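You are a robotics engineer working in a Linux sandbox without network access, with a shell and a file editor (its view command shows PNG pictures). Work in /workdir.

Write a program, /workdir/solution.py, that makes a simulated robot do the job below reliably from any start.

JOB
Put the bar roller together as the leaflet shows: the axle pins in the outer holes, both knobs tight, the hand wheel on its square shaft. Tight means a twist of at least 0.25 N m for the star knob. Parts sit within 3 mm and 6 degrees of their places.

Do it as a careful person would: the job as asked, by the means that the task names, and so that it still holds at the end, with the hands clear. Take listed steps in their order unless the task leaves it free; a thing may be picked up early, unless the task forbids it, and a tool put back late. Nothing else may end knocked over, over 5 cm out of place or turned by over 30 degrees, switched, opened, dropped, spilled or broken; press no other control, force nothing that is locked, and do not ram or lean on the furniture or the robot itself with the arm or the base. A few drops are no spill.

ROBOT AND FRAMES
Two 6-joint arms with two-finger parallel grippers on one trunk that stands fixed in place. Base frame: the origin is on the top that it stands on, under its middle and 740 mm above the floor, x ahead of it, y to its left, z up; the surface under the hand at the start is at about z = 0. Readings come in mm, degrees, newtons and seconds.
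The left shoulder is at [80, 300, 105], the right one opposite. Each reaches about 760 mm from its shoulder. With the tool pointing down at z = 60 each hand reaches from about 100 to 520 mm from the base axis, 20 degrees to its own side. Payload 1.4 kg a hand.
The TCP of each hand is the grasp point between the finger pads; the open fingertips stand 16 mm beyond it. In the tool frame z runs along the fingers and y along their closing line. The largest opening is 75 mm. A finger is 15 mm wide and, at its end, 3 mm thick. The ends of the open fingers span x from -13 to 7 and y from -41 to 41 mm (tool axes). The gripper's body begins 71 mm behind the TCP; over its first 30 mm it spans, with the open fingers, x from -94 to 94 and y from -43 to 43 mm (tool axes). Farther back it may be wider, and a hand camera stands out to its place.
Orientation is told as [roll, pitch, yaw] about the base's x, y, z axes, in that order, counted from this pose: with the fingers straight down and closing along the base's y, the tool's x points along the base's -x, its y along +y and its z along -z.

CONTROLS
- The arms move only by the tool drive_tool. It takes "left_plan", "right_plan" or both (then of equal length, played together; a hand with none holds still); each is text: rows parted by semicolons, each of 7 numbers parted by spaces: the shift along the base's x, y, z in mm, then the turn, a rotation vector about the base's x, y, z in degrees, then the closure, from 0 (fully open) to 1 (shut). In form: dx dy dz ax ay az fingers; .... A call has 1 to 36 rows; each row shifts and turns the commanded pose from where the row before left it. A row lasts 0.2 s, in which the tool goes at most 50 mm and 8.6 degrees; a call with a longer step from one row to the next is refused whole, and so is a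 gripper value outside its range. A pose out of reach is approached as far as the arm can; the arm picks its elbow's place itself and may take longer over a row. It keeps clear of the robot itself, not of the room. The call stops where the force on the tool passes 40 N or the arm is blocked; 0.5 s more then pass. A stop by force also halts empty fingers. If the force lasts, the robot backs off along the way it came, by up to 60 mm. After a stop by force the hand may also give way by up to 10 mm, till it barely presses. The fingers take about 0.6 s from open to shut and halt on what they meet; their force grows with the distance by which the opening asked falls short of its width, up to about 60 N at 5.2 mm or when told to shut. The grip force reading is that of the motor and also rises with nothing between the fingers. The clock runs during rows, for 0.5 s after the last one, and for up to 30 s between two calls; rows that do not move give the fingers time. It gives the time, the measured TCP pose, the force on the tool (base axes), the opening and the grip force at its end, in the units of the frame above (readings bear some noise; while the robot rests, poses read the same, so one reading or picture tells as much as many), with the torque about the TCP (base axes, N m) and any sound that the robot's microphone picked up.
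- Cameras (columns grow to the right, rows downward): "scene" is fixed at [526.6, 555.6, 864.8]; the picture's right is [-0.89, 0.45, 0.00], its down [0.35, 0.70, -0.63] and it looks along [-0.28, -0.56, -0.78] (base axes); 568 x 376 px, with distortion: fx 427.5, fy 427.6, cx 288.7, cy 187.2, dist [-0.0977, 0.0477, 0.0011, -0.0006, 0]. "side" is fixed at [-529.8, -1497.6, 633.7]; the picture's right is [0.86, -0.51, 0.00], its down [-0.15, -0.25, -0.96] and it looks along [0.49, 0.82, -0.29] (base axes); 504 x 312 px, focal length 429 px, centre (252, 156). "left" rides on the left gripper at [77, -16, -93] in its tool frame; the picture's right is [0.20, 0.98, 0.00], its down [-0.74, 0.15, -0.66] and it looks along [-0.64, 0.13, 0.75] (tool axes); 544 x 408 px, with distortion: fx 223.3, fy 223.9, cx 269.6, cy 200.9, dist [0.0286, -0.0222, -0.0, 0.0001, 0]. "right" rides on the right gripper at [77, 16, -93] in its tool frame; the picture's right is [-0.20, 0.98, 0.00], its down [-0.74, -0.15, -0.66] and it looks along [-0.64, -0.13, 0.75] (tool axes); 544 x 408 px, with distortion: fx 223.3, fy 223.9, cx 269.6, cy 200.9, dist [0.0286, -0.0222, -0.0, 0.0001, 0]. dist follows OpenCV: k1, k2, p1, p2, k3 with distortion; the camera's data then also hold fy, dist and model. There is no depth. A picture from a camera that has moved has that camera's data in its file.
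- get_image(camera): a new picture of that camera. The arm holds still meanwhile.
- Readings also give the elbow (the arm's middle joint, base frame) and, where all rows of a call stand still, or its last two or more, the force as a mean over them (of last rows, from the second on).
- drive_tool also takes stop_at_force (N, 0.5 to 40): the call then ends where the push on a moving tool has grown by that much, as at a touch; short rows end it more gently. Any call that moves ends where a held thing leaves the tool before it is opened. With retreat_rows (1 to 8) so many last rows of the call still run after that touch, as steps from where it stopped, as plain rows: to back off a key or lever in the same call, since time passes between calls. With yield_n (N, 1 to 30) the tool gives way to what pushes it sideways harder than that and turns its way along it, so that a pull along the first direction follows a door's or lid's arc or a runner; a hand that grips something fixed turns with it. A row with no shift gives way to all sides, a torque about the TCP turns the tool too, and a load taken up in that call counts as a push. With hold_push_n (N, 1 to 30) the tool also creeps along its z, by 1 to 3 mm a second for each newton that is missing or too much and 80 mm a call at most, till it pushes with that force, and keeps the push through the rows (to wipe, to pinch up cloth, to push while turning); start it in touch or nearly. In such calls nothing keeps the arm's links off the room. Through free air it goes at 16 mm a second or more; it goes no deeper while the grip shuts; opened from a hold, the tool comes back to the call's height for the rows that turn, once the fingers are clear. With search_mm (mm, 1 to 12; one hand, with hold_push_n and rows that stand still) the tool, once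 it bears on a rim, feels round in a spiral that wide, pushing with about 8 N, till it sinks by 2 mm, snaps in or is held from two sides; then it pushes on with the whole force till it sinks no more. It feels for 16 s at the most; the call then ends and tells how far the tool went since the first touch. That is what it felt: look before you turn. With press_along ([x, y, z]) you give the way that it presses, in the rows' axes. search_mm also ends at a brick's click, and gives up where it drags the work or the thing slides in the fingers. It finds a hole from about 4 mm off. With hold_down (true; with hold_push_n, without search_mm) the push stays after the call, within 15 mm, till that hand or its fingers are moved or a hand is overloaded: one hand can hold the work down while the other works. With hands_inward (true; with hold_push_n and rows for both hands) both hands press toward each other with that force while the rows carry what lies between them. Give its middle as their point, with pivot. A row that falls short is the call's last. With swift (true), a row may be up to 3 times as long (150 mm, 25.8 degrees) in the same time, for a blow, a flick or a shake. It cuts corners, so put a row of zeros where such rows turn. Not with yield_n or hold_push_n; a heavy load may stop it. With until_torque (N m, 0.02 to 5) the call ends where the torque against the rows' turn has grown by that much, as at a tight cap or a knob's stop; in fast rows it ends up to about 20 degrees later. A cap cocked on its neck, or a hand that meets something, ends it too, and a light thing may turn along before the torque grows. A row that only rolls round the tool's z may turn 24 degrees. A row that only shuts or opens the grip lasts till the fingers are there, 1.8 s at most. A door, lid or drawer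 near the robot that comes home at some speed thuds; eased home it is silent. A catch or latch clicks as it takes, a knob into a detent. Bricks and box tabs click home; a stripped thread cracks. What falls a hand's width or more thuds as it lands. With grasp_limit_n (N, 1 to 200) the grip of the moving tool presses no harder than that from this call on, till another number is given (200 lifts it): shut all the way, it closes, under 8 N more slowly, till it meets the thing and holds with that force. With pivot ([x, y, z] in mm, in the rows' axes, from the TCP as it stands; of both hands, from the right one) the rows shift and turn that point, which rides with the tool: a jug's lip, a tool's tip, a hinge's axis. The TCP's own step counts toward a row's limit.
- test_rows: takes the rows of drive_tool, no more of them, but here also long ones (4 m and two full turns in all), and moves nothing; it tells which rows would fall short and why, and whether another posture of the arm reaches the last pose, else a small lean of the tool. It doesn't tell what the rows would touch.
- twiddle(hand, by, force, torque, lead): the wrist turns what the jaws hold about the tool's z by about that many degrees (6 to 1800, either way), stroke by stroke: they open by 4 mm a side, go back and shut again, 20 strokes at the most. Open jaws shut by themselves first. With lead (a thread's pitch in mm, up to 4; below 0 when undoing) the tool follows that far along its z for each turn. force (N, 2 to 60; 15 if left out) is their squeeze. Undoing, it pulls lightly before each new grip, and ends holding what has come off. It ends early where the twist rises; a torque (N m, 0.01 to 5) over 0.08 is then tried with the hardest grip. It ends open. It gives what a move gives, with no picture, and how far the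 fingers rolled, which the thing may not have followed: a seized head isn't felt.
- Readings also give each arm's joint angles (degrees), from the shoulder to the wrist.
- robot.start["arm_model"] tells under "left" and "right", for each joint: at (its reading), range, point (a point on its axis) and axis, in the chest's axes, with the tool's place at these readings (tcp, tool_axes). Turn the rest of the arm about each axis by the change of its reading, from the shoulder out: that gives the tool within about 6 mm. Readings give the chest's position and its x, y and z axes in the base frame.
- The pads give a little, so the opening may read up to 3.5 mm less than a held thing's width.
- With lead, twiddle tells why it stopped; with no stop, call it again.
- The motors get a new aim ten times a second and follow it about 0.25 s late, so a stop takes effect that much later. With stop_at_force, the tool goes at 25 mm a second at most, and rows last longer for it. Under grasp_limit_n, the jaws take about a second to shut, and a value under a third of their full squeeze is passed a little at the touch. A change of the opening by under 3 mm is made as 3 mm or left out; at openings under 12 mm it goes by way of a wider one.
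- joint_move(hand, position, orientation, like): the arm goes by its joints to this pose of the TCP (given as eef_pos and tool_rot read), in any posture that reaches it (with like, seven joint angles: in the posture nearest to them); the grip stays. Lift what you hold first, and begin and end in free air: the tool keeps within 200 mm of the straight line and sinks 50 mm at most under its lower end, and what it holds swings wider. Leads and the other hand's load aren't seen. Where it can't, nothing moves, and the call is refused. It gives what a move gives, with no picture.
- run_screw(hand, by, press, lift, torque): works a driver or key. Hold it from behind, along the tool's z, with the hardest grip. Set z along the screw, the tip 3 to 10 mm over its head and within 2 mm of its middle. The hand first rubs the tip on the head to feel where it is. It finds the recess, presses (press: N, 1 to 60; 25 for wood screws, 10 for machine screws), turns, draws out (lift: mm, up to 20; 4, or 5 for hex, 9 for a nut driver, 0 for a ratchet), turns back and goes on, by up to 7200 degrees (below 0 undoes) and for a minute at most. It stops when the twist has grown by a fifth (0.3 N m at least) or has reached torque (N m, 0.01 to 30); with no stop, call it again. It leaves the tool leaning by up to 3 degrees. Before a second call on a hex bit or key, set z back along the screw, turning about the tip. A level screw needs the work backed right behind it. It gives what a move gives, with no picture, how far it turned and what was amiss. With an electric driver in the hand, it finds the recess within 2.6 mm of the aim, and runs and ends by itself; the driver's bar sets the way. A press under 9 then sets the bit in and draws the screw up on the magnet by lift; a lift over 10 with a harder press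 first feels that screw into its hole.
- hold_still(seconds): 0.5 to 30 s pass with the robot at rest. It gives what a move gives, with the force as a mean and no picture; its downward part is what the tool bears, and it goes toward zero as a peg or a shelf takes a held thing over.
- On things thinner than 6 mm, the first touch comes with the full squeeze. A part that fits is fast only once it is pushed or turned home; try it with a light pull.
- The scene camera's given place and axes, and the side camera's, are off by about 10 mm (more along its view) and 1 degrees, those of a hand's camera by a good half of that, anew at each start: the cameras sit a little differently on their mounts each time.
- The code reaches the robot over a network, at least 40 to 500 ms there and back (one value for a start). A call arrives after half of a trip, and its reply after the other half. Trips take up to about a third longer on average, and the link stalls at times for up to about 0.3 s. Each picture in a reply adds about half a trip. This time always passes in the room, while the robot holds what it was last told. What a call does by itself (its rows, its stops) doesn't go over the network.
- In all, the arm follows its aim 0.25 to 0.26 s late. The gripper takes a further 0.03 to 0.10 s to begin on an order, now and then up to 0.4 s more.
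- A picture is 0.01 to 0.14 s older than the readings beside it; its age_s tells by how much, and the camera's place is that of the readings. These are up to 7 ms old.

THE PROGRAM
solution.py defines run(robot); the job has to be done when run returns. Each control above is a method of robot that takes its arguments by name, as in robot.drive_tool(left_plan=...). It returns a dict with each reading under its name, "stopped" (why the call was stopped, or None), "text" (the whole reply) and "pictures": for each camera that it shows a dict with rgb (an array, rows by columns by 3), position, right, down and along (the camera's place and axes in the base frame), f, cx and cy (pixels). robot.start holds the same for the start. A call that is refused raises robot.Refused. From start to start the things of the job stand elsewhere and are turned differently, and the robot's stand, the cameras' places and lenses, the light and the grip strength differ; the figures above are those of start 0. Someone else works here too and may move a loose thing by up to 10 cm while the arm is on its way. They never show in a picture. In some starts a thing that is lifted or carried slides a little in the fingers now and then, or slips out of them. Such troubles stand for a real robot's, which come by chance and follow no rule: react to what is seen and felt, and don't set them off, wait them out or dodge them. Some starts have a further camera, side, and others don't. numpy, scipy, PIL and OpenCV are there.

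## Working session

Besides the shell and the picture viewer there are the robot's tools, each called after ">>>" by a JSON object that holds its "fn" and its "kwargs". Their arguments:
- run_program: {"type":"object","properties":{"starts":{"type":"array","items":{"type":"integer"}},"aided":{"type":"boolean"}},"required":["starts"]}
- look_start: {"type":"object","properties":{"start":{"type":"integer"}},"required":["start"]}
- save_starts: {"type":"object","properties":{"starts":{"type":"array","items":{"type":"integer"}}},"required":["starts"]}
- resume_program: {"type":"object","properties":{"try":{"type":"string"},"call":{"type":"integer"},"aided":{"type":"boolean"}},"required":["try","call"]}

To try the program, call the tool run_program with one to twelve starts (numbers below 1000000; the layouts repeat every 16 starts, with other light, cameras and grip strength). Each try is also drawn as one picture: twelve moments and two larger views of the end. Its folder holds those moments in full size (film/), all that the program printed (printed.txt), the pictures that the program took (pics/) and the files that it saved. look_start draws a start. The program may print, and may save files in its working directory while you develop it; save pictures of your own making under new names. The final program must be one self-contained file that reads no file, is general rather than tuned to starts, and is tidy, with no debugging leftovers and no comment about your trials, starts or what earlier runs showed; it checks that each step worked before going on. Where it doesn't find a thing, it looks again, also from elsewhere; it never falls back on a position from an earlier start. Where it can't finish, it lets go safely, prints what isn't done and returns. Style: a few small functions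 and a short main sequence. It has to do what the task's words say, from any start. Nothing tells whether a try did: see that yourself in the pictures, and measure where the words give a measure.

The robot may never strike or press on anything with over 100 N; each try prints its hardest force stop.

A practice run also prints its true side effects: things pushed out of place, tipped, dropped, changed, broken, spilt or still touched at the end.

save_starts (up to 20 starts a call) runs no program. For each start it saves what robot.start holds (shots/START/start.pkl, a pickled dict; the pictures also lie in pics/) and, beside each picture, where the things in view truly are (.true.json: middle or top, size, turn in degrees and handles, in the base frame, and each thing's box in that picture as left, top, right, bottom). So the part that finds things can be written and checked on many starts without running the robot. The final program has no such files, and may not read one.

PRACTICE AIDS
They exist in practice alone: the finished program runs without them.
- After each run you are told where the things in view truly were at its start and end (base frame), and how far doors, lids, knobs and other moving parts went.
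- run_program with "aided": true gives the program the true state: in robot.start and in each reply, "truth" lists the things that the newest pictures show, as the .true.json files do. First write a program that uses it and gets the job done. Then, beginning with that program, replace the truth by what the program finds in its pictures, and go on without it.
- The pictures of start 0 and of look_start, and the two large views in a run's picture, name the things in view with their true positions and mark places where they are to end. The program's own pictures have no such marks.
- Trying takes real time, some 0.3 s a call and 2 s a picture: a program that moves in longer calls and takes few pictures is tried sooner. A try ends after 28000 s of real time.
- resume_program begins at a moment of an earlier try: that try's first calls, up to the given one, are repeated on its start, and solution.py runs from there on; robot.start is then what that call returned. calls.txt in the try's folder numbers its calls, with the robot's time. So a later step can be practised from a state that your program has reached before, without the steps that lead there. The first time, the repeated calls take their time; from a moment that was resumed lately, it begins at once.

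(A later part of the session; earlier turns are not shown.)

```bash
cd /workdir && cat src/a_head.py src/b_shapes.py src/d_belief.py
```

```text
"""Assembles the bar roller: pins, idle rollers, drive roller, cover, knobs, hand wheel.

Lengths are in mm. A pose is a 4x4 matrix; a part's frame has its origin under its foot, z up.
Each arm calibrates itself on the machine's base with its hand camera. Parts are found by
colour, measured by fitting their edges, and measured again in the hand before they are set in.
"""
from collections import namedtuple
from contextlib import suppress
from functools import cache, cached_property
from itertools import product

import cv2
import numpy as np
from scipy.linalg import block_diag
from scipy.ndimage import gaussian_filter1d
from scipy.spatial import ConvexHull, KDTree
from scipy.spatial.transform import Rotation

inv, norm, rad = np.linalg.inv, np.linalg.norm, np.radians
X, Y, Z = np.eye(3)
dice = np.random.default_rng(0)


class Trouble(Exception):
    """A step did not work."""


# ---------------------------------------------------------------- poses

def turn(axis, angle):
    """Pose(s) turned by angle (radians, may be an array) about axis 0, 1 or 2."""
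    c, s = np.cos(angle), np.sin(angle)
    out = np.zeros(np.shape(angle) + (4, 4))
    i, j = (axis + 1) % 3, (axis + 2) % 3
    out[..., axis, axis] = out[..., 3, 3] = 1
    out[..., i, i], out[..., i, j], out[..., j, i], out[..., j, j] = c, -s, s, c
    return out


def shift(x=0.0, y=0.0, z=0.0):
    out = np.eye(4)
    out[:3, 3] = x, y, z
    return out


def pose_of(step):
    """Pose from a shift and a rotation vector."""
    out = shift(*step[:3])
    out[:3, :3] = cv2.Rodrigues(np.array(step[3:], float))[0]
    return out


def step_of(pose):
    return np.r_[pose[:3, 3], Rotation.from_matrix(pose[:3, :3]).as_rotvec()]


def steps_along(poses):
    """Shifts and rotation vectors (degrees), in the base's axes, from each pose to the next."""
    turns = Rotation.from_matrix(poses[1:, :3, :3] @ poses[:-1, :3, :3].transpose(0, 2, 1))
    return np.c_[np.diff(poses[:, :3, 3], axis=0), turns.as_rotvec(degrees=True)]


def carry(pose, points):
    """Points under a pose; under several poses, one set of points for each."""
    moved = np.asarray(points, float) @ np.swapaxes(pose[..., :3, :3], -1, -2)
    return moved + (pose[:3, 3] if pose.ndim == 2 else pose[..., None, :3, 3])


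def unit(v):
    return v / (norm(v, axis=-1, keepdims=True) + 1e-12)


def wrap(angle, period=2 * np.pi):
    return (angle + period / 2) % period - period / 2


def yaw_of(pose):
    return np.arctan2(pose[1, 0], pose[0, 0])


def lean_of(pose):
    """Degrees between a pose's z and the vertical."""
    return np.degrees(np.arccos(np.clip(pose[2, 2], -1, 1)))


def spread(*sigmas):
    """Covariance from three deviations in mm and three in degrees."""
    return np.diag(np.r_[sigmas[:3], rad(sigmas[3:])] ** 2)


def slopes(function, at, h=1e-4):
    """Value and Jacobian of a vector function."""
    value = function(at)
    return value, np.array([(function(at + d) - value) / h for d in h * np.eye(len(at))]).T


DOWN = turn(1, np.pi)


class Chain:
    """Closed-form kinematics of one arm, from the robot's own arm model."""

    def __init__(self, start, hand):
        model, used = start["arm_model"][hand], [0, 1, 3, 4, 5, 6]
        q = rad(model["at"])[used]
        point = np.array(model["point"])[used] + [0, 0, start["chest position"][2]]
        axis = np.array(model["axis"])[used]
        tcp = np.array(model["tcp"]) + [0, 0, start["chest position"][2]]
        self.low, self.high = rad(model["range"])[used].T
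        self.sign = np.sign(axis[0, 2])
        self.foot = np.array([*point[0, :2], point[1, 2]])
        self.shoulder = norm(point[1, :2] - point[0, :2])
        self.upper, self.fore = norm(point[2] - point[1]), norm(point[3] - point[2])
        self.bend = np.arccos((point[3] - point[2])[2] / self.fore) - q[1] - q[2]
        self.low[2] = rad(8) - self.bend
        wrist = point[4] + axis[4] * (axis[4] @ (point[5] - point[4]))
        self.neck = norm(wrist - point[3])
        self.tip = DOWN @ shift(*(np.array(model["tool_axes"]) @ (tcp - wrist)))

    def links(self, q):
        """Frames of the upper arm, forearm, wrist and tool for joint angles (..., 6)."""
        q = np.moveaxis(np.asarray(q), -1, 0)
        upper = shift(*self.foot) @ turn(2, self.sign * q[0]) @ shift(self.shoulder) @ turn(1, q[1])
        fore = upper @ shift(z=self.upper) @ turn(1, q[2] + self.bend)
        wrist = fore @ shift(z=self.fore) @ turn(1, q[3] - self.bend - np.pi) @ shift(z=-self.neck)
        tool = wrist @ turn(0, self.sign * (np.pi / 2 - q[4])) @ turn(2, -self.sign * q[5])
        return upper, fore, wrist, tool @ self.tip

    def tool(self, q):
        return self.links(q)[3]

    def joints(self, tool):
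        """Joint angles for tool pose(s); NaN where out of reach."""
        wrist = tool @ inv(self.tip)
        d = wrist[..., :3, 3] - self.foot
        azimuth = np.arctan2(d[..., 1], d[..., 0])
        m = turn(2, -azimuth) @ wrist
        pitch = np.arctan2(m[..., 0, 2], m[..., 2, 2])
        side = -np.arcsin(np.clip(m[..., 1, 2], -1, 1))
        roll = np.arctan2(m[..., 1, 0], m[..., 1, 1])
        r = np.hypot(d[..., 0], d[..., 1]) - self.shoulder + self.neck * np.sin(pitch)
        z = d[..., 2] + self.neck * np.cos(pitch)
        cosine = (r * r + z * z - self.upper ** 2 - self.fore ** 2) / (2 * self.upper * self.fore)
        elbow = np.arccos(np.where(np.abs(cosine) < 1, cosine, np.nan))
        lift = np.arctan2(r, z) - np.arctan2(self.fore * np.sin(elbow), self.upper + self.fore * cosine)
        return np.stack([self.sign * azimuth, lift, elbow - self.bend,
                         wrap(np.pi + pitch - lift - elbow + self.bend),
                         np.pi / 2 - self.sign * side, -self.sign * roll], -1)

    def margin(self, q):
        """Degrees to the nearest joint limit; negative where out of reach."""
        return np.degrees(np.nan_to_num(np.minimum(q - self.low, self.high - q), nan=-1).min(-1))



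# ---------------------------------------------------------------- shapes

RED, YELLOW, BLUE, GREY, WOOD, DARK, WHITE = range(7)
ANY, HOLE = 0, 1


def circle(r, z, n=16, at=(0, 0)):
    a = (np.arange(n) + 0.5) * 2 * np.pi / n
    return np.c_[at[0] + r * np.cos(a), at[1] + r * np.sin(a), np.full(n, z)]


class Shape:
    """Convex solids, for occlusion and clearance, and edge samples, for fitting.

    An edge sample holds a point, its tangent, a radius and a kind. With a radius it stands for
    the outline of a round bar, on the side given by the radius' sign.
    """

    def __init__(self):
        self.solids, self.holes, self.edges = [], [], np.zeros((0, 8))

    def solid(self, corners, colour):
        corners = np.array(corners, float)
        planes = np.unique(ConvexHull(corners).equations.round(5), axis=0)
        self.solids.append((corners, planes, colour))
        return self

    def line(self, corners, radius=0, step=3.0):
        corners = np.array(corners, float)
        for a, b in zip(corners, corners[1:]):
            n = max(1, int(norm(b - a) / step + 0.37))
            points = a + (np.arange(n)[:, None] + 0.5) / n * (b - a)
            for r in {radius, -radius}:
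                self.edges = np.r_[self.edges, np.c_[points, np.tile([*unit(b - a), r, ANY], (n, 1))]]
        return self

    def ring(self, r, z, at=(0, 0), radius=0, kind=ANY):
        points = circle(r, z, max(20, int(2.1 * r + 0.37)), at)
        tangents = unit(np.cross(Z, points - [*at, z]))
        for side in {radius, -radius}:
            self.edges = np.r_[self.edges, np.c_[points, tangents, np.tile([side, kind], (len(points), 1))]]
        return self

    def hole(self, r, z, at=(0, 0)):
        self.holes.append((r, z, at))
        return self.ring(r, z, at, kind=HOLE)

    def bar(self, r, z0, z1, colour, at=(0, 0), rims=(0, 1)):
        for k in rims:
            self.ring(r, (z0, z1)[k], at)
        self.line([[*at, z0], [*at, z1]], radius=r, step=2.0)
        return self.solid(np.r_[circle(r, z0, at=at), circle(r, z1, at=at)], colour)

    def box(self, x0, x1, y0, y1, z0, z1, colour, rims=(0, 1), step=4.0):
        outline = [(x0, y0), (x1, y0), (x1, y1), (x0, y1), (x0, y0)]
        for k in rims:
            self.line([(*p, (z0, z1)[k]) for p in outline], step=step)
        for p in outline[:4] if 0 in rims else ():
            self.line([(*p, z0), (*p, z1)], step=step)
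        return self.solid([(*p, z) for p in outline[:4] for z in (z0, z1)], colour)

    @cached_property
    def skin(self):
        """Points all over the surface, at most about 8 mm apart."""
        points = [corners for corners, _, _ in self.solids]
        for corners, _, _ in self.solids:
            for a, b, c in corners[ConvexHull(corners).simplices]:
                n = int(max(norm(b - a), norm(c - a), norm(c - b)) / 7) + 1
                i, j = np.triu_indices(n + 1)
                points.append(a + np.outer(i, b - c) / n + np.outer(j, c - a) / n)
        points = np.concatenate(points)
        return points[np.unique(np.rint(points / 6), axis=0, return_index=True)[1]]

    def holds(self, points, grow, colour=None):
        """Which points (own frame) lie in a solid (of that colour), grown by so much."""
        return np.any([(points @ p[:, :3].T + p[:, 3]).max(-1) < grow
                       for _, p, c in self.solids if colour in (None, c)], 0)

    def hides(self, points, eye, grow):
        """Which points (own frame) lie behind a solid, grown by so much, as seen from eye."""
        hidden = np.zeros(len(points), bool)
        for _, planes, _ in self.solids:
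            height = points @ planes[:, :3].T + planes[:, 3] - grow
            climb = (eye - points) @ planes[:, :3].T
            t = -height / np.where(np.abs(climb) < 1e-9, 1e-9, climb)
            enter, leave = np.where(climb < 0, t, 0).max(1), np.where(climb < 0, 1, t).min(1)
            hidden |= np.maximum(enter, 0) < np.minimum(leave, 1)
        return hidden

    def outline(self, eye):
        """Points, tangents and kinds of the edge samples that are in sight from eye."""
        points, tangents, r, kind = self.edges[:, :3], self.edges[:, 3:6], self.edges[:, 6:7], self.edges[:, 7]
        across = np.cross(tangents, eye - points)
        ratio = np.clip(np.abs(r) / (norm(across, axis=1, keepdims=True) + 1e-9), 0, 1)
        points = points + r * np.sqrt(1 - ratio ** 2) * unit(across) \
            + np.abs(r) * ratio * unit(np.cross(across, tangents))
        seen = ~self.hides(points, eye, -0.25)
        return points[seen], tangents[seen], kind[seen]


PIN_HOLES, DRIVE_HOLE, STUDS = [(0, 66), (0, -66)], (52, 0), [(56, 76), (56, -76)]


def square(half, z):
    return circle(half * 2 ** 0.5, z, 4)[[0, 1, 2, 3, 0]]


def base_shape():
    shape = Shape().box(-26.1, 78.1, -96.1, 96.1, 11, 28, BLUE, rims=(1,)).box(-30, 82, -125, 125, 1.2, 11, BLUE)
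    for at in (*PIN_HOLES, (0, 40), (0, -40), DRIVE_HOLE):
        shape.hole(6.3, 28, at)
    for at in STUDS:
        shape.bar(8.9, 28, 60, GREY, at).bar(3.9, 60, 74, GREY, at, rims=()).ring(2.9, 75.6, at)
    return shape


def pin_shape():
    shape = Shape().bar(5.95, 2.5, 65.5, GREY, rims=(0,)).ring(4.2, 68).ring(4.2, 0)
    return shape.solid(np.r_[circle(4.2, 0), circle(5.9, 2.5), circle(5.9, 65.5), circle(4.2, 68)], GREY)


def spool(shape, z, colour):
    return shape.bar(21.9, z, z + 6, colour).bar(19.4, z + 8, z + 22, colour).bar(21.9, z + 24, z + 30, colour) \
        .solid(np.r_[circle(19.4, z + 6), circle(19.4, z + 24)], colour)


def drive_shape():
    shape = spool(Shape().bar(5.9, 1.5, 15, GREY, rims=(0,)), 15, YELLOW).bar(7.45, 45, 81, GREY)
    shape.box(-4.8, 4.8, -4.8, 4.8, 81, 98, GREY, rims=(0,), step=1.5).line(square(3.5, 101), step=1.2)
    return shape.solid(np.r_[square(4.8, 98), square(3.5, 101)], GREY)


def cover_shape():
    shape = Shape().box(-18, 72, -94, 94, 0, 8, GREY, rims=(1,)).box(8.4, 21.4, -20.5, 20.5, 8, 29.5, DARK, step=2.5)
    for at in (*PIN_HOLES, (0, 40), (0, -40)):
        shape.hole(6.75, 8, at)
    return shape.hole(8.25, 8, DRIVE_HOLE).hole(4.7, 8, STUDS[0]).hole(4.7, 8, STUDS[1])


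def knob_shape():
    a = rad(np.arange(-24, 337, 6))
    star = (16.95 + 2.2 * np.cos(5 * a))[:, None] * np.c_[np.cos(a), np.sin(a), 0 * a]
    shape = Shape().bar(9.5, 0, 10.4, YELLOW, rims=(0,)).line(star + 22 * Z).line(star + 10.4 * Z)
    for k in range(0, 60, 12):
        shape.solid([p + z * Z for p in (*star[k:k + 9], 0 * Z) for z in (10.4, 22)], RED)
    return shape.solid(np.r_[circle(14.7, 10.4), circle(14.7, 22)], RED)


def wheel_shape():
    shape = Shape().ring(58, 18, radius=6.45).bar(14, 0, 22, YELLOW).line(square(5.4, 22), step=1.5)
    section = circle(1, 0, 8)[:, [0, 2, 1]]
    for k in range(4):
        ends = carry(turn(2, k * np.pi / 2), [(0, 14, 13.2), (0, 52, 17.5)])
        shape.line(ends, radius=4, step=2)
        shape.solid((ends[:, None] + carry(turn(2, k * np.pi / 2), 4 * section)).reshape(-1, 3), YELLOW)
    for k in range(20):
        ends = [carry(turn(2, (k + j) * np.pi / 10), 6.3 * section + [58, 0, 18]) for j in (0, 1)]
        shape.solid(np.concatenate(ends), YELLOW)
    return shape


def leaflet_shape():
    sheet = [(0, -210, 2), (0, 210, 2), (149, 210, 261), (149, -210, 261)]
    shape = Shape().line(sheet + sheet[:1], step=8).box(20, 36, -165, -105, 40, 48, YELLOW, rims=())
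    for colour, profile in ((WHITE, [(0, 0), (0, 2), (50, 89), (50, 0)]),
                            (GREY, [(50, 0), (50, 89), (149, 261), (193, 0)])):
        shape.solid([(x, y, z) for x, z in profile for y in (-210, 210)], colour)
    return shape


@cache
def gripper_shape(opening):
    """The gripper in the tool frame."""
    profile = [(14.7, -5.5, 2.45, 2), (7, -12.3, 4.05, 2), (-1, -19, 5.5, 2), (-10, -25, 6.8, 3),
               (-25, -35.4, 12.6, 8), (-42, -52, 19.8, 18), (-58, -100, 29, 38), (-72, -100, 29, 38)]
    shape = Shape().box(-96, 8, -45, 45, -92, -66, DARK, rims=())
    for side in (1, -1):
        inner = side * opening / 2
        levels = [[(5.75, inner + side * thick, z), (far, inner, z), (5.75, inner, z), (far, inner + side * flare, z)]
                  for z, far, thick, flare in profile]
        shape.line([level[0] for level in levels[:6]], step=1.5).line([level[1] for level in levels[:5]], step=1.5)
        shape.line([levels[0][k] for k in (1, 2, 0)], step=0.7)
        for low, high in zip(levels, levels[1:]):
            shape.solid(low + high, DARK)
    return shape


CAMERA = Shape().bar(16, -122, -88, DARK, (80, 18)).box(0, 68, -8, 24, -128, -100, DARK)
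SHAPES = {"base": base_shape(), "leaflet": leaflet_shape(), "pin": pin_shape(), "cover": cover_shape(),
          "block": Shape().box(-90, 90, -30, 30, 0, 22, WOOD, rims=(1,)).hole(7, 22, (45, 0)),
          "idle roller": spool(Shape(), 0, GREY).hole(6.4, 30), "drive roller": drive_shape(),
          "knob": knob_shape(), "wheel": wheel_shape()}


# ---------------------------------------------------------------- what is known

FIT_ERROR = spread(0.12, 0.12, 0.12, 0.06, 0.06, 0.06)


class Belief:
    """The arms' errors and the things' poses as one Gaussian, in blocks of six numbers."""

    def __init__(self):
        self.mean, self.cov = np.zeros(0), np.zeros((0, 0))

    def block(self, doubt):
        self.mean, self.cov = np.r_[self.mean, np.zeros(6)], block_diag(self.cov, doubt)
        return slice(len(self.mean) - 6, len(self.mean))

    def fade(self, block, keep, doubt):
        """Keeps only a share of what is known of a block."""
        self.mean[block] *= keep
        self.cov[block] *= keep
        self.cov[:, block] *= keep
        self.cov[block, block] += (1 - keep ** 2) * doubt

    def doubt(self, pose):
        """Covariance of a pose that is a function of the state, in its own frame."""
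        back = inv(pose(self.mean))
        jacobian = slopes(lambda x: step_of(back @ pose(x)), self.mean)[1]
        return jacobian @ self.cov @ jacobian.T + FIT_ERROR

    def learn(self, pose, fit):
        """Takes in a fit of a pose that is a function of the state (iterated Kalman update)."""
        back, state = inv(fit.pose), self.mean
        for _ in range(2):
            miss, jacobian = slopes(lambda x: step_of(back @ pose(x)), state)
            doubt = jacobian @ self.cov @ jacobian.T + FIT_ERROR
            gain = self.cov @ jacobian.T @ inv(np.eye(6) + fit.information @ doubt)
            state = self.mean + gain @ (fit.pull - fit.information @ (miss + jacobian @ (self.mean - state)))
        cov = self.cov - gain @ fit.information @ jacobian @ self.cov
        self.mean, self.cov = state, (cov + cov.T) / 2


class Thing:
    """A thing whose pose is known relative to the table, to another thing or to a hand."""

    def __init__(self, belief, kind):
        self.belief, self.kind, self.shape = belief, kind, SHAPES.get(kind)
        self.block, self.known, self.home = belief.block(np.zeros((6, 6))), False, False
        self.parent = self.pivot = self.offset = None

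    def put(self, pose, doubt, parent=None, pivot=None):
        """Sets the pose anew; the doubt is in the parent's axes, about the pivot or the thing's origin."""
        self.pivot = shift(*(pose[:3, 3] if pivot is None else pivot))
        self.parent, self.offset, self.known = parent, inv(self.pivot) @ pose, True
        self.belief.fade(self.block, 0, doubt)

    def lose(self):
        """Leaves only the last pose, as a hint."""
        self.put(self.pose(), np.zeros((6, 6)))
        self.known = self.home = False

    def pose(self, state=None):
        state = self.belief.mean if state is None else state
        own = self.pivot @ pose_of(state[self.block]) @ self.offset
        return self.parent.pose(state) @ own if self.parent else own
```

```bash
cd /workdir && cat src/e_arm.py src/g_room.py src/h_plan.py
```

```text
# ---------------------------------------------------------------- arms

ZEROS = np.eye(6) * rad(1.5) ** 2
PLAY = np.diag(rad([0.12, 0.12, 0.12, 0.15, 0.15, 0.12]) ** 2)
DRAG = rad([0.15, 0.7, 0.5, 0.45, 0.4, 0.25])


class Arm:
    """One arm: its readings, its calibration and its moves."""

    def __init__(self, robot, belief, hand):
        self.robot, self.belief, self.hand = robot, belief, hand
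        self.chain = Chain(robot.start, hand)
        self.error = belief.block(ZEROS)
        self.play = belief.block(PLAY)
        self.foot_error = belief.block(spread(0.1, 0.1, 0.5, 0.25, 0.7, 0.01))
        self.mount_error = belief.block(spread(5, 5, 5, 0.4, 0.4, 0.4))
        self.reply, self.table_tone = robot.start, None
        self.q = self.aim = self.goal = self.played = self.chain.joints(self.told())
        self.sag, self.drag = np.zeros(6), DRAG
        self.closure, self.hover = 0.0, 0.0
        self.task = self.load = self.hold = self.width = None
        self.mishaps, self.answers = [], {}
        self.mount = inv(self.told()) @ View(robot.start["pictures"][hand]).told

    def told(self):
        """The tool's pose as the robot last read it."""
        pose = shift(*self.reply[self.hand + "_eef_pos"])
        pose[:3, :3] = Rotation.from_euler("xyz", self.reply[self.hand + "_tool_rot"], degrees=True).as_matrix()
        return pose @ DOWN

    def pose(self, state=None, q=None):
        """The tool's true pose, now or at the joint readings q."""
        state = self.belief.mean if state is None else state
        return self.footing(state) @ self.chain.tool((self.q if q is None else q) + state[self.error] + state[self.play])

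    def footing(self, state):
        """How the whole arm is tilted about its foot."""
        return shift(*self.chain.foot) @ pose_of(state[self.foot_error]) @ shift(*-self.chain.foot)

    def lens(self, state=None):
        """The camera's true pose in the tool frame."""
        state = self.belief.mean if state is None else state
        return self.mount @ pose_of(state[self.mount_error])

    def note(self, q):
        """Turns to another posture; the farther it is from the last, the less the old play counts."""
        self.belief.fade(self.play, np.exp(-norm(q - self.played) / rad(25)), PLAY)
        self.played = q

    @property
    def opening(self):
        return self.reply[self.hand + "_opening"]

    def joints(self, tool):
        """The joint readings at which the tool truly has this pose (or these poses)."""
        state = self.belief.mean
        return self.chain.joints(inv(self.footing(state)) @ tool) - state[self.error] - state[self.play]

    def order(self, control, **arguments):
        """Moves the arm by one of the robot's controls, and takes in the readings."""
        try:
            self.reply = getattr(self.robot, control)(**arguments)
        except self.robot.Refused as refusal:
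            raise Trouble(f"the robot refused a move: {refusal}") from None
        self.q = self.chain.joints(self.told())
        self.note(self.q)

    def rows(self, path, speed):
        """Rows that carry the command through these joint angles, at so many mm a row."""
        poses = [self.chain.tool(self.aim)]
        for a, b in zip([self.aim, *path], path):
            fine = steps_along(self.chain.tool(np.linspace(a, b, 11)))
            count = 10 * max(norm(fine[:, :3], axis=1).max() / speed, norm(fine[:, 3:], axis=1).max() / 7.5)
            poses += list(self.chain.tool(np.linspace(a, b, int(count) + 2)[1:]))
        return steps_along(np.array(poses))

    def plan(self, rows):
        return {self.hand + "_plan": ";".join(" ".join(f"{v:.4f}" for v in (*row, self.closure)) for row in rows)}

    def permits(self, tools):
        """Whether the robot, which keeps clear of itself, lets the tool go through these poses with some room."""
        q = self.joints(tools) + rad([0, 0, 1.2, 0, 0, 0])
        rows = steps_along(self.chain.tool(np.r_[np.linspace(self.aim, q[0] - rad([0, 10, 0, 0, 0, 0]), 8), q]))
        plan = self.plan(rows)
        if str(plan) not in self.answers:
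            self.answers[str(plan)] = self.robot.test_rows(**plan)["text"]
        return "would fall short" not in self.answers[str(plan)]

    def drive(self, path, speed=35, rest=0, **options):
        """Sends the command through these joint angles. Tells whether a rising torque ended the move."""
        rows, stopped = np.r_[self.rows(path, speed), np.zeros((rest, 6))], None
        for first in range(0, len(rows), 36):
            self.order("drive_tool", **self.plan(rows[first:first + 36]), **options)
            stopped = self.reply["stopped"] or "out of reach" in self.reply["text"] and "it can go no farther"
            if stopped:
                break
        self.aim = self.q if stopped or norm(path[-1] - self.q) > rad(9) else path[-1]
        if self.load and self.opening < self.width - 5:
            part, self.load, self.sag = self.load, None, np.zeros(6)
            part.lose()
            raise Trouble(f"the {part.kind} slipped out of the fingers")
        if stopped and "torque" not in stopped:
            self.sag, self.hover = np.zeros(6), max(self.hover, self.pose()[2, 3] + 25)
            raise Trouble(f"the {self.hand} arm was stopped: {stopped}")
        return bool(stopped)

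    def rebase(self):
        """In free air: makes sure that the robot's command is where this program takes it to be."""
        pose = self.chain.tool(self.aim)
        angles = Rotation.from_matrix((pose @ DOWN)[:3, :3]).as_euler("xyz", degrees=True)
        self.order("joint_move", hand=self.hand, position=pose[:3, 3].tolist(), orientation=angles.tolist())

    def grip(self, opening):
        before, self.closure = self.closure, float(np.clip(1 - opening / 75, 0, 1))
        if self.closure != before:
            self.drive([self.aim])

    def glide(self, goal, speed=12, learn=True, **options):
        """Moves the tool along a straight line, leading each joint by its sag and its friction."""
        before, here = self.q, self.pose()
        step = step_of(inv(here) @ goal)
        parts = np.linspace(0, 1, int(norm(step[:3]) / 15 + norm(step[3:]) / rad(12)) + 2)
        path = self.joints(np.array([here @ pose_of(part * step) for part in parts]))
        if not np.isfinite(path).all():
            raise Trouble("a pose is out of reach")
        moving, way = np.abs(path[-1] - before) > rad(0.02), np.sign(np.diff(path, axis=0))
        aims = np.where(moving, path[1:] + self.sag + way * self.drag, (self.aim + before + self.sag) / 2)
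        stopped = self.drive(list(np.clip(aims, self.chain.low + 0.005, self.chain.high - 0.005)), speed, **options)
        if learn and not stopped:
            miss = np.clip(path[-1] - self.q, -0.02, 0.02) * moving
            self.sag = np.clip(self.sag + 0.35 * miss, -rad(2), rad(2))
            self.drag = np.clip(self.drag + 0.12 * miss * way[-1], 0.4 * DRAG, 2 * DRAG)
        return stopped

    def back_off(self):
        """Lifts the tool straight to the height from which it came down."""
        rise = self.hover - self.pose()[2, 3]
        while rise > 5 and self.chain.margin(self.joints(shift(z=rise) @ self.pose())) < 0:
            rise -= 5
        if rise > 5:
            self.glide(shift(z=rise) @ self.pose(), learn=bool(self.load))

    def settle(self, goal, point=(0, 0, 0), within=0.5):
        """Glides until a point of the tool is where the goal puts it; its height counts less."""
        for attempt in range(14):
            miss = carry(self.pose(), point) - carry(goal, point)
            off = max(norm(miss[:2]), abs(miss[2]) / 4, 50 * norm(step_of(inv(goal) @ self.pose())[3:]))
            if off < within + attempt ** 2 / 70:
                return
            self.glide(goal)
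        raise Trouble(f"the {self.hand} hand does not get to its place")

    def view(self, picture):
        view = View(picture)
        view.arm, view.q = self, self.chain.joints(view.told @ inv(self.mount))
        view.gripper = gripper_shape(round(self.opening))
        self.note(view.q)
        return view

    def look(self):
        self.belief.fade(self.error, 0.9999, ZEROS)
        return self.view(self.robot.get_image(camera=self.hand)["pictures"][self.hand])

    def learn_camera(self, views):
        """Learns the camera's place from the fingers in these pictures, and the table's colour."""
        fingers, tones = lambda x: inv(self.lens(x)), []
        for view in views:
            fit = view.fit(view.gripper, fingers(self.belief.mean), self.belief.doubt(fingers))
            if fit and fit.support > 0.55 and fit.surprise < 5:
                self.belief.learn(fingers, fit)
            pixels = view.pixels(carry(inv(view.told), GRID[48:170:4, 90:420:4]))
            column, row = pixels[view.inside(pixels) & (pixels[..., 1] < 140)].astype(int).T
            tones.append(view.tone()[row, column])
        self.table_tone = np.median(np.concatenate(tones), 0)


# ---------------------------------------------------------------- keeping clear

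CORNER, EXTENT, TILE = np.array([-160, -680]), np.array([900, 1200]), 1.5
STAND = Shape().bar(52, 0, 110, GREY).bar(30, 0, 700, GREY, (-10, 0))
STAND.box(24, 96, 200, 400, 0, 60, GREY).box(24, 96, -400, -200, 0, 60, GREY)
WRIST = np.array([(0, 0, -45), (0, 0, 0), (45, 0, 0), (35, 0, 45), (0, 0, 74)])
LINK = np.outer(np.arange(0, 260, 42), Z)


def heights(solids, grow):
    """A map of the highest point over each tile, of the table and these solids grown by so much."""
    top = np.full((EXTENT / TILE).astype(int), np.float32(grow))
    top[[0, -1]] = top[:, [0, -1]] = 9999
    for pose, corners, planes in solids:
        corners, planes = carry(pose, corners)[:, :2] - CORNER, planes @ inv(pose)
        low, high = (np.clip(edge / TILE, 0, top.shape).astype(int)
                     for edge in (corners.min(0) - grow, corners.max(0) + grow + TILE))
        x, y = (CORNER[k] + TILE * (np.arange(low[k], high[k]) + 0.5) for k in (0, 1))
        ceiling, floor = np.inf, -np.inf
        for a, b, c, d in planes:
            z = (grow - d - a * x[:, None] - b * y) / (max(c, 1e-4) if c > -1e-4 else c)
            ceiling, floor = (np.minimum(ceiling, z), floor) if c > -1e-4 else (ceiling, np.maximum(floor, z))
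        patch = top[low[0]:high[0], low[1]:high[1]]
        np.maximum(patch, np.where(ceiling > floor, ceiling, 0), out=patch)
    return top


def limbs(arm, q):
    """Middles of the balls, 40 mm in radius, that hold the upper arm, the forearm with the wrist, and the hand."""
    upper, fore, wrist, tool = arm.chain.links(q + arm.belief.mean[arm.error])
    hand = carry(tool, [(x, y, -85) for x in (-75, -20, 35, 85) for y in (-35, 35)] + [(0, 0, -20)])
    return carry(upper, LINK), np.concatenate([carry(fore, LINK), carry(wrist, WRIST)], -2), hand


def self_gap(arm, q, points):
    """For each posture, how far these points of the tool keep from the arm's own upper arm and foot."""
    upper, _, _, tool = arm.chain.links(q + arm.belief.mean[arm.error])
    high, low = carry(inv(upper) @ tool, points), carry(tool, points) - arm.chain.foot * [1, 1, 0]
    beyond = lambda p, start, end: norm(p - np.clip(p, start, end), axis=-1)
    return np.minimum(beyond(high, (4, 0, 0), (4, 0, 264)) - np.interp(high[..., 2], (20, 60), (35, 21)),
                      beyond(low, (-36, -100, 0), (36, 100, 60))).min(-1)


def hand_skin(arm, opening):
    """Points on the ends of the fingers, and on the rest of the hand."""
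    skin = gripper_shape(round(opening)).skin
    camera = CAMERA.skin * [1, np.sign(arm.mount[1, 3]), 1]
    return skin[skin[:, 2] > -30], np.r_[skin[skin[:, 2] <= -30], camera][::2]


class Room:
    """What one arm has to keep clear of, as things stand now."""

    def __init__(self, bench, arm, without=None, to_come=()):
        self.arm, self.maps = arm, {}
        other = next(a for a in bench.arms if a is not arm)
        self.other = KDTree(np.concatenate(limbs(other, other.q)))
        things = [(t.shape, t.pose()) for t in bench.things if t.known and t not in (without, arm.load)]
        self.solids = [(pose, corners, planes) for shape, pose in [(STAND, np.eye(4)), *things, *to_come]
                       for corners, planes, _ in shape.solids]

    def above(self, points, grow):
        """Whether each set of points keeps this far from the things."""
        if grow not in self.maps:
            self.maps[grow] = heights(self.solids, grow)
        tiles = np.clip((points[..., :2] - CORNER) / TILE, 0, np.array(self.maps[grow].shape) - 1).astype(int)
        return (points[..., 2] > self.maps[grow][tiles[..., 0], tiles[..., 1]]).all(-1)

    def free(self, q, opening, near, far, load=np.zeros((0, 3))):
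        """For each posture, whether the fingers and the load keep near mm clear, and the rest far mm."""
        good = self.arm.chain.margin(q) > 3
        q, tool = q[good], self.arm.pose(q=q[good])
        tips, body = hand_skin(self.arm, opening)
        tips, (_, fore, hand) = np.r_[tips, load], limbs(self.arm, q)
        good[good] = (self.above(carry(tool, tips), near) & self.above(carry(tool, body), far) & self.above(fore, 48)
                      & (self.other.query(np.concatenate([fore, hand], 1))[0].min(1, initial=999) > 98 + far)
                      & (self_gap(self.arm, q, np.r_[tips, body]) > far - 4))
        return good

    def route(self, goal):
        """Postures through which the arm reaches the goal well clear of everything."""
        arm, rise = self.arm, rad([0, -1, 0, 0.3, 0, 0])
        load = carry(inv(arm.pose()) @ arm.load.pose(), arm.load.shape.skin) if arm.load else np.zeros((0, 3))
        raised = lambda q, by: np.minimum(q + by * rise, arm.chain.high - rad(4))
        folded = lambda q: np.r_[q[0], PARK[1:5], q[5]]
        lifts = sorted(product((0, 6, 14, 26), repeat=2), key=sum)
        routes = [[raised(arm.q, a), raised(goal, b), goal] for a, b in lifts]
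        routes += [[raised(arm.q, a), folded(arm.q), folded(goal), raised(goal, a), goal] for a in (0, 14)]
        for a, b in lifts[:10] * 6:
            between = arm.q + dice.random(6) * (goal - arm.q) + rad([10, 6, 12, 6, 0, 0]) * dice.normal(size=6)
            routes.append([raised(arm.q, a), raised(between, 15), raised(goal, b), goal])
        for near, far in ((16, 26), (7, 12), (2.5, 7)):
            for route in routes:
                path = np.concatenate([np.linspace(a, b, int(np.degrees(norm(b - a)) / 1.5) + 2)
                                       for a, b in zip([arm.q, *route], route)])
                tool = arm.pose(q=path)[:, :3, 3]
                ends = np.minimum(norm(tool - tool[0], axis=1), norm(tool - tool[-1], axis=1)) < 25
                if self.free(path[~ends], arm.opening, near, far, load).all() \
                        and (near < 5 or self.free(path[ends], arm.opening, 2.5, 7, load).all()):
                    return route
        raise Trouble("no clear way for the arm")


PARK = rad([0, -30, 110, 80, 90, 0])


def travel(bench, arm, goal):
    """Takes an arm through free air to a posture."""
    arm.goal = goal
    route = Room(bench, arm).route(goal)
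    route = [b + arm.sag for a, b in zip([arm.q, *route], route) if norm(b - a) > 1e-6]
    if route:
        arm.drive(route, rest=1)
    arm.hover = arm.pose(q=goal)[2, 3]


def park(bench, arm):
    arm.back_off()
    travel(bench, arm, PARK)
    arm.rebase()
    arm.task = None


# ---------------------------------------------------------------- choosing a grasp

# How high on the base a part belongs, how far above that it first meets anything, the turns it may have there,
# and how it is held: the grasp point on the part and in the tool frame, the width, and the turns of the fingers.
Job = namedtuple("Job", "height stroke turns point pad width holds")
ROUND = range(0, 360, 15)
JOBS = {
    "pin": Job(12, 16, ROUND, 56 * Z, 0 * Z, 12, ROUND),
    "idle roller": Job(28, 52, ROUND, 19.5 * Z, 0 * Z, 44, ROUND),
    "drive roller": Job(13, 15, ROUND, 68 * Z, 0 * Z, 15, ROUND),
    "cover": Job(60, 54, [0], 15 * X + 27 * Z, 0 * Z, 41, (0, 180)),
    "knob": Job(68, 7.6, ROUND, 20 * Z, 0 * Z, 35, range(18, 360, 36)),
    "wheel": Job(94, 20, range(0, 360, 90), 16 * Z, 11 * Z - 3 * X, 28, range(45, 360, 90)),
}
Plan = namedtuple("Plan", "cost part arm grasp seat stroke")
SPARE, RELEASE, SWEEP = 16, 9, 120
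AWKWARD, DETOUR = 4, 1.5


def strain(room, tools, rise, opening):
    """How awkward each tool pose is, to come down to from so much higher; inf where it cannot be."""
    arm = room.arm
    q, high = arm.joints(tools), arm.joints(shift(z=rise) @ tools)
    good = room.free(q, opening, 2.5, 7)
    good[good] = room.free(high[good], opening, 7, 10)
    q, high, cost = q[good], high[good], np.full(len(tools), np.inf)
    lever = norm((carry(arm.chain.links(q)[2], WRIST[-1:])[:, 0] - tools[good, :3, 3])[:, :2], axis=1)
    margin = np.minimum(arm.chain.margin(q), arm.chain.margin(high))
    gap = np.minimum(*(self_gap(arm, at, np.concatenate(hand_skin(arm, opening))) for at in (q, high)))
    cost[good] = (3 * np.exp(-gap / 12) + 6 * np.exp(-(high[:, 2] + arm.chain.bend) / rad(15)) + lever / 80
                  + np.clip(1 - margin / 10, 0, 1) + np.abs(q[:, 5]) / 5 + np.abs(q[:, 1]) / 3
                  + 0.7 * ~room.free(q, opening, 2.5, 12) + 0.5 * ~room.free(q, opening, 2.5, 26)
                  + sum(1.5 * np.exp(-norm(q - posture, axis=1) / rad(25)) for posture in arm.mishaps))
    return cost


def rise_over(part, pose, grasp, stroke=0):
    """How far the tool has to rise for the fingers to be well above a part, and the part out of its seat."""
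    return max(carry(pose, part.shape.skin)[:, 2].max() + 28 - (pose @ grasp)[2, 3], 35, stroke + 15)


def grasps_of(part, pose, holds, tilt, cant):
    """Tool poses in the part's frame, raised a little where the fingers would touch the table."""
    job = JOBS[part.kind]
    grasps = shift(*job.point) @ turn(2, rad(holds)) @ turn(1, -rad(tilt)) @ DOWN @ turn(0, rad(cant)) @ shift(*-job.pad)
    ends = [(x, y * (job.width + SPARE + 5) / 2, 14.7) for x in (-6, 6) for y in (-1, 1)]
    lift = np.clip(3.5 - carry(pose @ grasps, ends)[..., 2].min(1), 0, 13.5)
    grasps[:, :3, 3] += np.outer(lift, pose[2, :3])
    return grasps


def picks(rooms, part, pose, any_way=False):
    """Ways to take hold of a part at a pose, the best first: the cost, the room without the part, the grasp.

    rooms holds, for each arm, its room with the part and without it. A knob that is only to be
    moved may be taken any way: at any turn, and with the fingers canted.
    """
    job, found = JOBS[part.kind], []
    holds, cants = (range(0, 360, 5), (0, -8, 8)) if any_way else (job.holds, [0])
    tilts = range(-40, 46, 5) if lean_of(pose) < 20 else range(-105, 106, 5)
    for (full, empty), tilt, cant in product(rooms, tilts, cants):
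        grasps = grasps_of(part, pose, holds, tilt, cant)
        costs = strain(full, pose @ grasps, rise_over(part, pose, grasps[0]), job.width + SPARE) + abs(cant) / 10
        found += [(costs[k], empty, grasps[k]) for k in np.argsort(costs)[:4] if costs[k] < np.inf]
    return sorted(found, key=lambda pick: pick[0])


def ways(part, holds, seats, stroke):
    """Plans to take a part by one of these picks to one of the seats, the best first."""
    plans = []
    for cost, room, grasp in holds:
        if cost > min([plan.cost + 1 for plan in plans], default=np.inf):
            break
        costs = strain(room, seats @ grasp, rise_over(part, seats[0], grasp, stroke), JOBS[part.kind].width + RELEASE)
        if part.kind == "knob" and stroke:
            costs = np.mean([np.roll(costs, n) for n in range(SWEEP // ROUND.step + 1)], 0)
        plans += [Plan(cost + 1.5 * costs[n], part, room.arm, grasp, seats[n], stroke)
                  for n in np.argsort(costs)[:2] if costs[n] < np.inf]
    return sorted(plans, key=lambda plan: plan.cost)


def permitted(plan):
    """Whether the robot would carry out a plan."""
    part, pose, grasp = plan.part, plan.part.pose(), plan.grasp
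    sweep = turn(2, -rad(range(0, SWEEP + 1 if part.kind == "knob" and plan.stroke else 1, 30)))
    taking = np.array([shift(z=rise_over(part, pose, grasp)) @ pose, pose])
    setting = np.r_[[shift(z=rise_over(part, plan.seat, grasp, plan.stroke)) @ plan.seat], plan.seat @ sweep]
    plan.arm.grip(JOBS[part.kind].width + SPARE)
    return plan.arm.permits(taking @ grasp) and plan.arm.permits(setting @ grasp)


def first_permitted(plans):
    return next(filter(permitted, plans), None)


def free_spots(room, part, lying):
    """Poses in which a part could rest on the table, upright or lying, the handiest first."""
    job = JOBS[part.kind]
    places = [shift(x, y) for x in range(170, 460, 40) for y in range(-460, 341, 40)]
    rests = turn(2, rad(range(0, 360, 30 if len(job.turns) == 1 else 360))) @ shift(-job.point[0])
    if lying:
        rests = np.r_[rests, turn(2, rad(range(0, 360, 45))) @ RESTS[part.kind][-1][0]]
    spots = (np.array(places)[:, None] @ rests).reshape(-1, 4, 4)
    spots = spots[room.above(carry(spots, part.shape.skin) + 27 * Z, 26)]
    reach = np.hypot(spots[:, 0, 3] - 60, np.abs(spots[:, 1, 3]) - 300)
    return spots[np.argsort(np.abs(reach - 290) + np.abs(spots[:, 1, 3]) / 4 + 150 * dice.random(len(spots)))]


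def rooms_of(bench, part, to_come=()):
    return [(Room(bench, arm, None, to_come), Room(bench, arm, part, to_come)) for arm in bench.arms]


def choose(bench, parts, seats, to_come=()):
    """Plans to take one of the parts to one of the seats or, if that is awkward, to a better spot first.

    to_come lists shapes, with their poses, that will stand in the way by the time the part is set in.
    """
    rooms, stroke = {part: rooms_of(bench, part, to_come) for part in parts}, JOBS[parts[0].kind].stroke
    direct = [plan for part in parts for plan in ways(part, picks(rooms[part], part, part.pose()), seats, stroke)]
    best = first_permitted(sorted(direct, key=lambda plan: plan.cost))
    cost = best.cost if best else np.inf
    for part in parts if cost > AWKWARD else ():
        now = picks(rooms_of(bench, part), part, part.pose(), part.kind == "knob")
        later = [(empty, empty) for _, empty in rooms[part]]
        for n, spot in enumerate(free_spots(later[0][0], part, lean_of(part.pose()) > 20)[:60] if now else ()):
            if cost < AWKWARD + n / 8:
                break
            onward = [plan.cost + DETOUR for plan in ways(part, picks(later, part, spot), seats, stroke)]
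            if onward and onward[0] < cost:
                relay = first_permitted(ways(part, now, spot @ turn(2, rad(JOBS[part.kind].turns)), 0))
                if relay and onward[0] + relay.cost / 4 < cost:
                    best, cost = relay, onward[0] + relay.cost / 4
    return best
```

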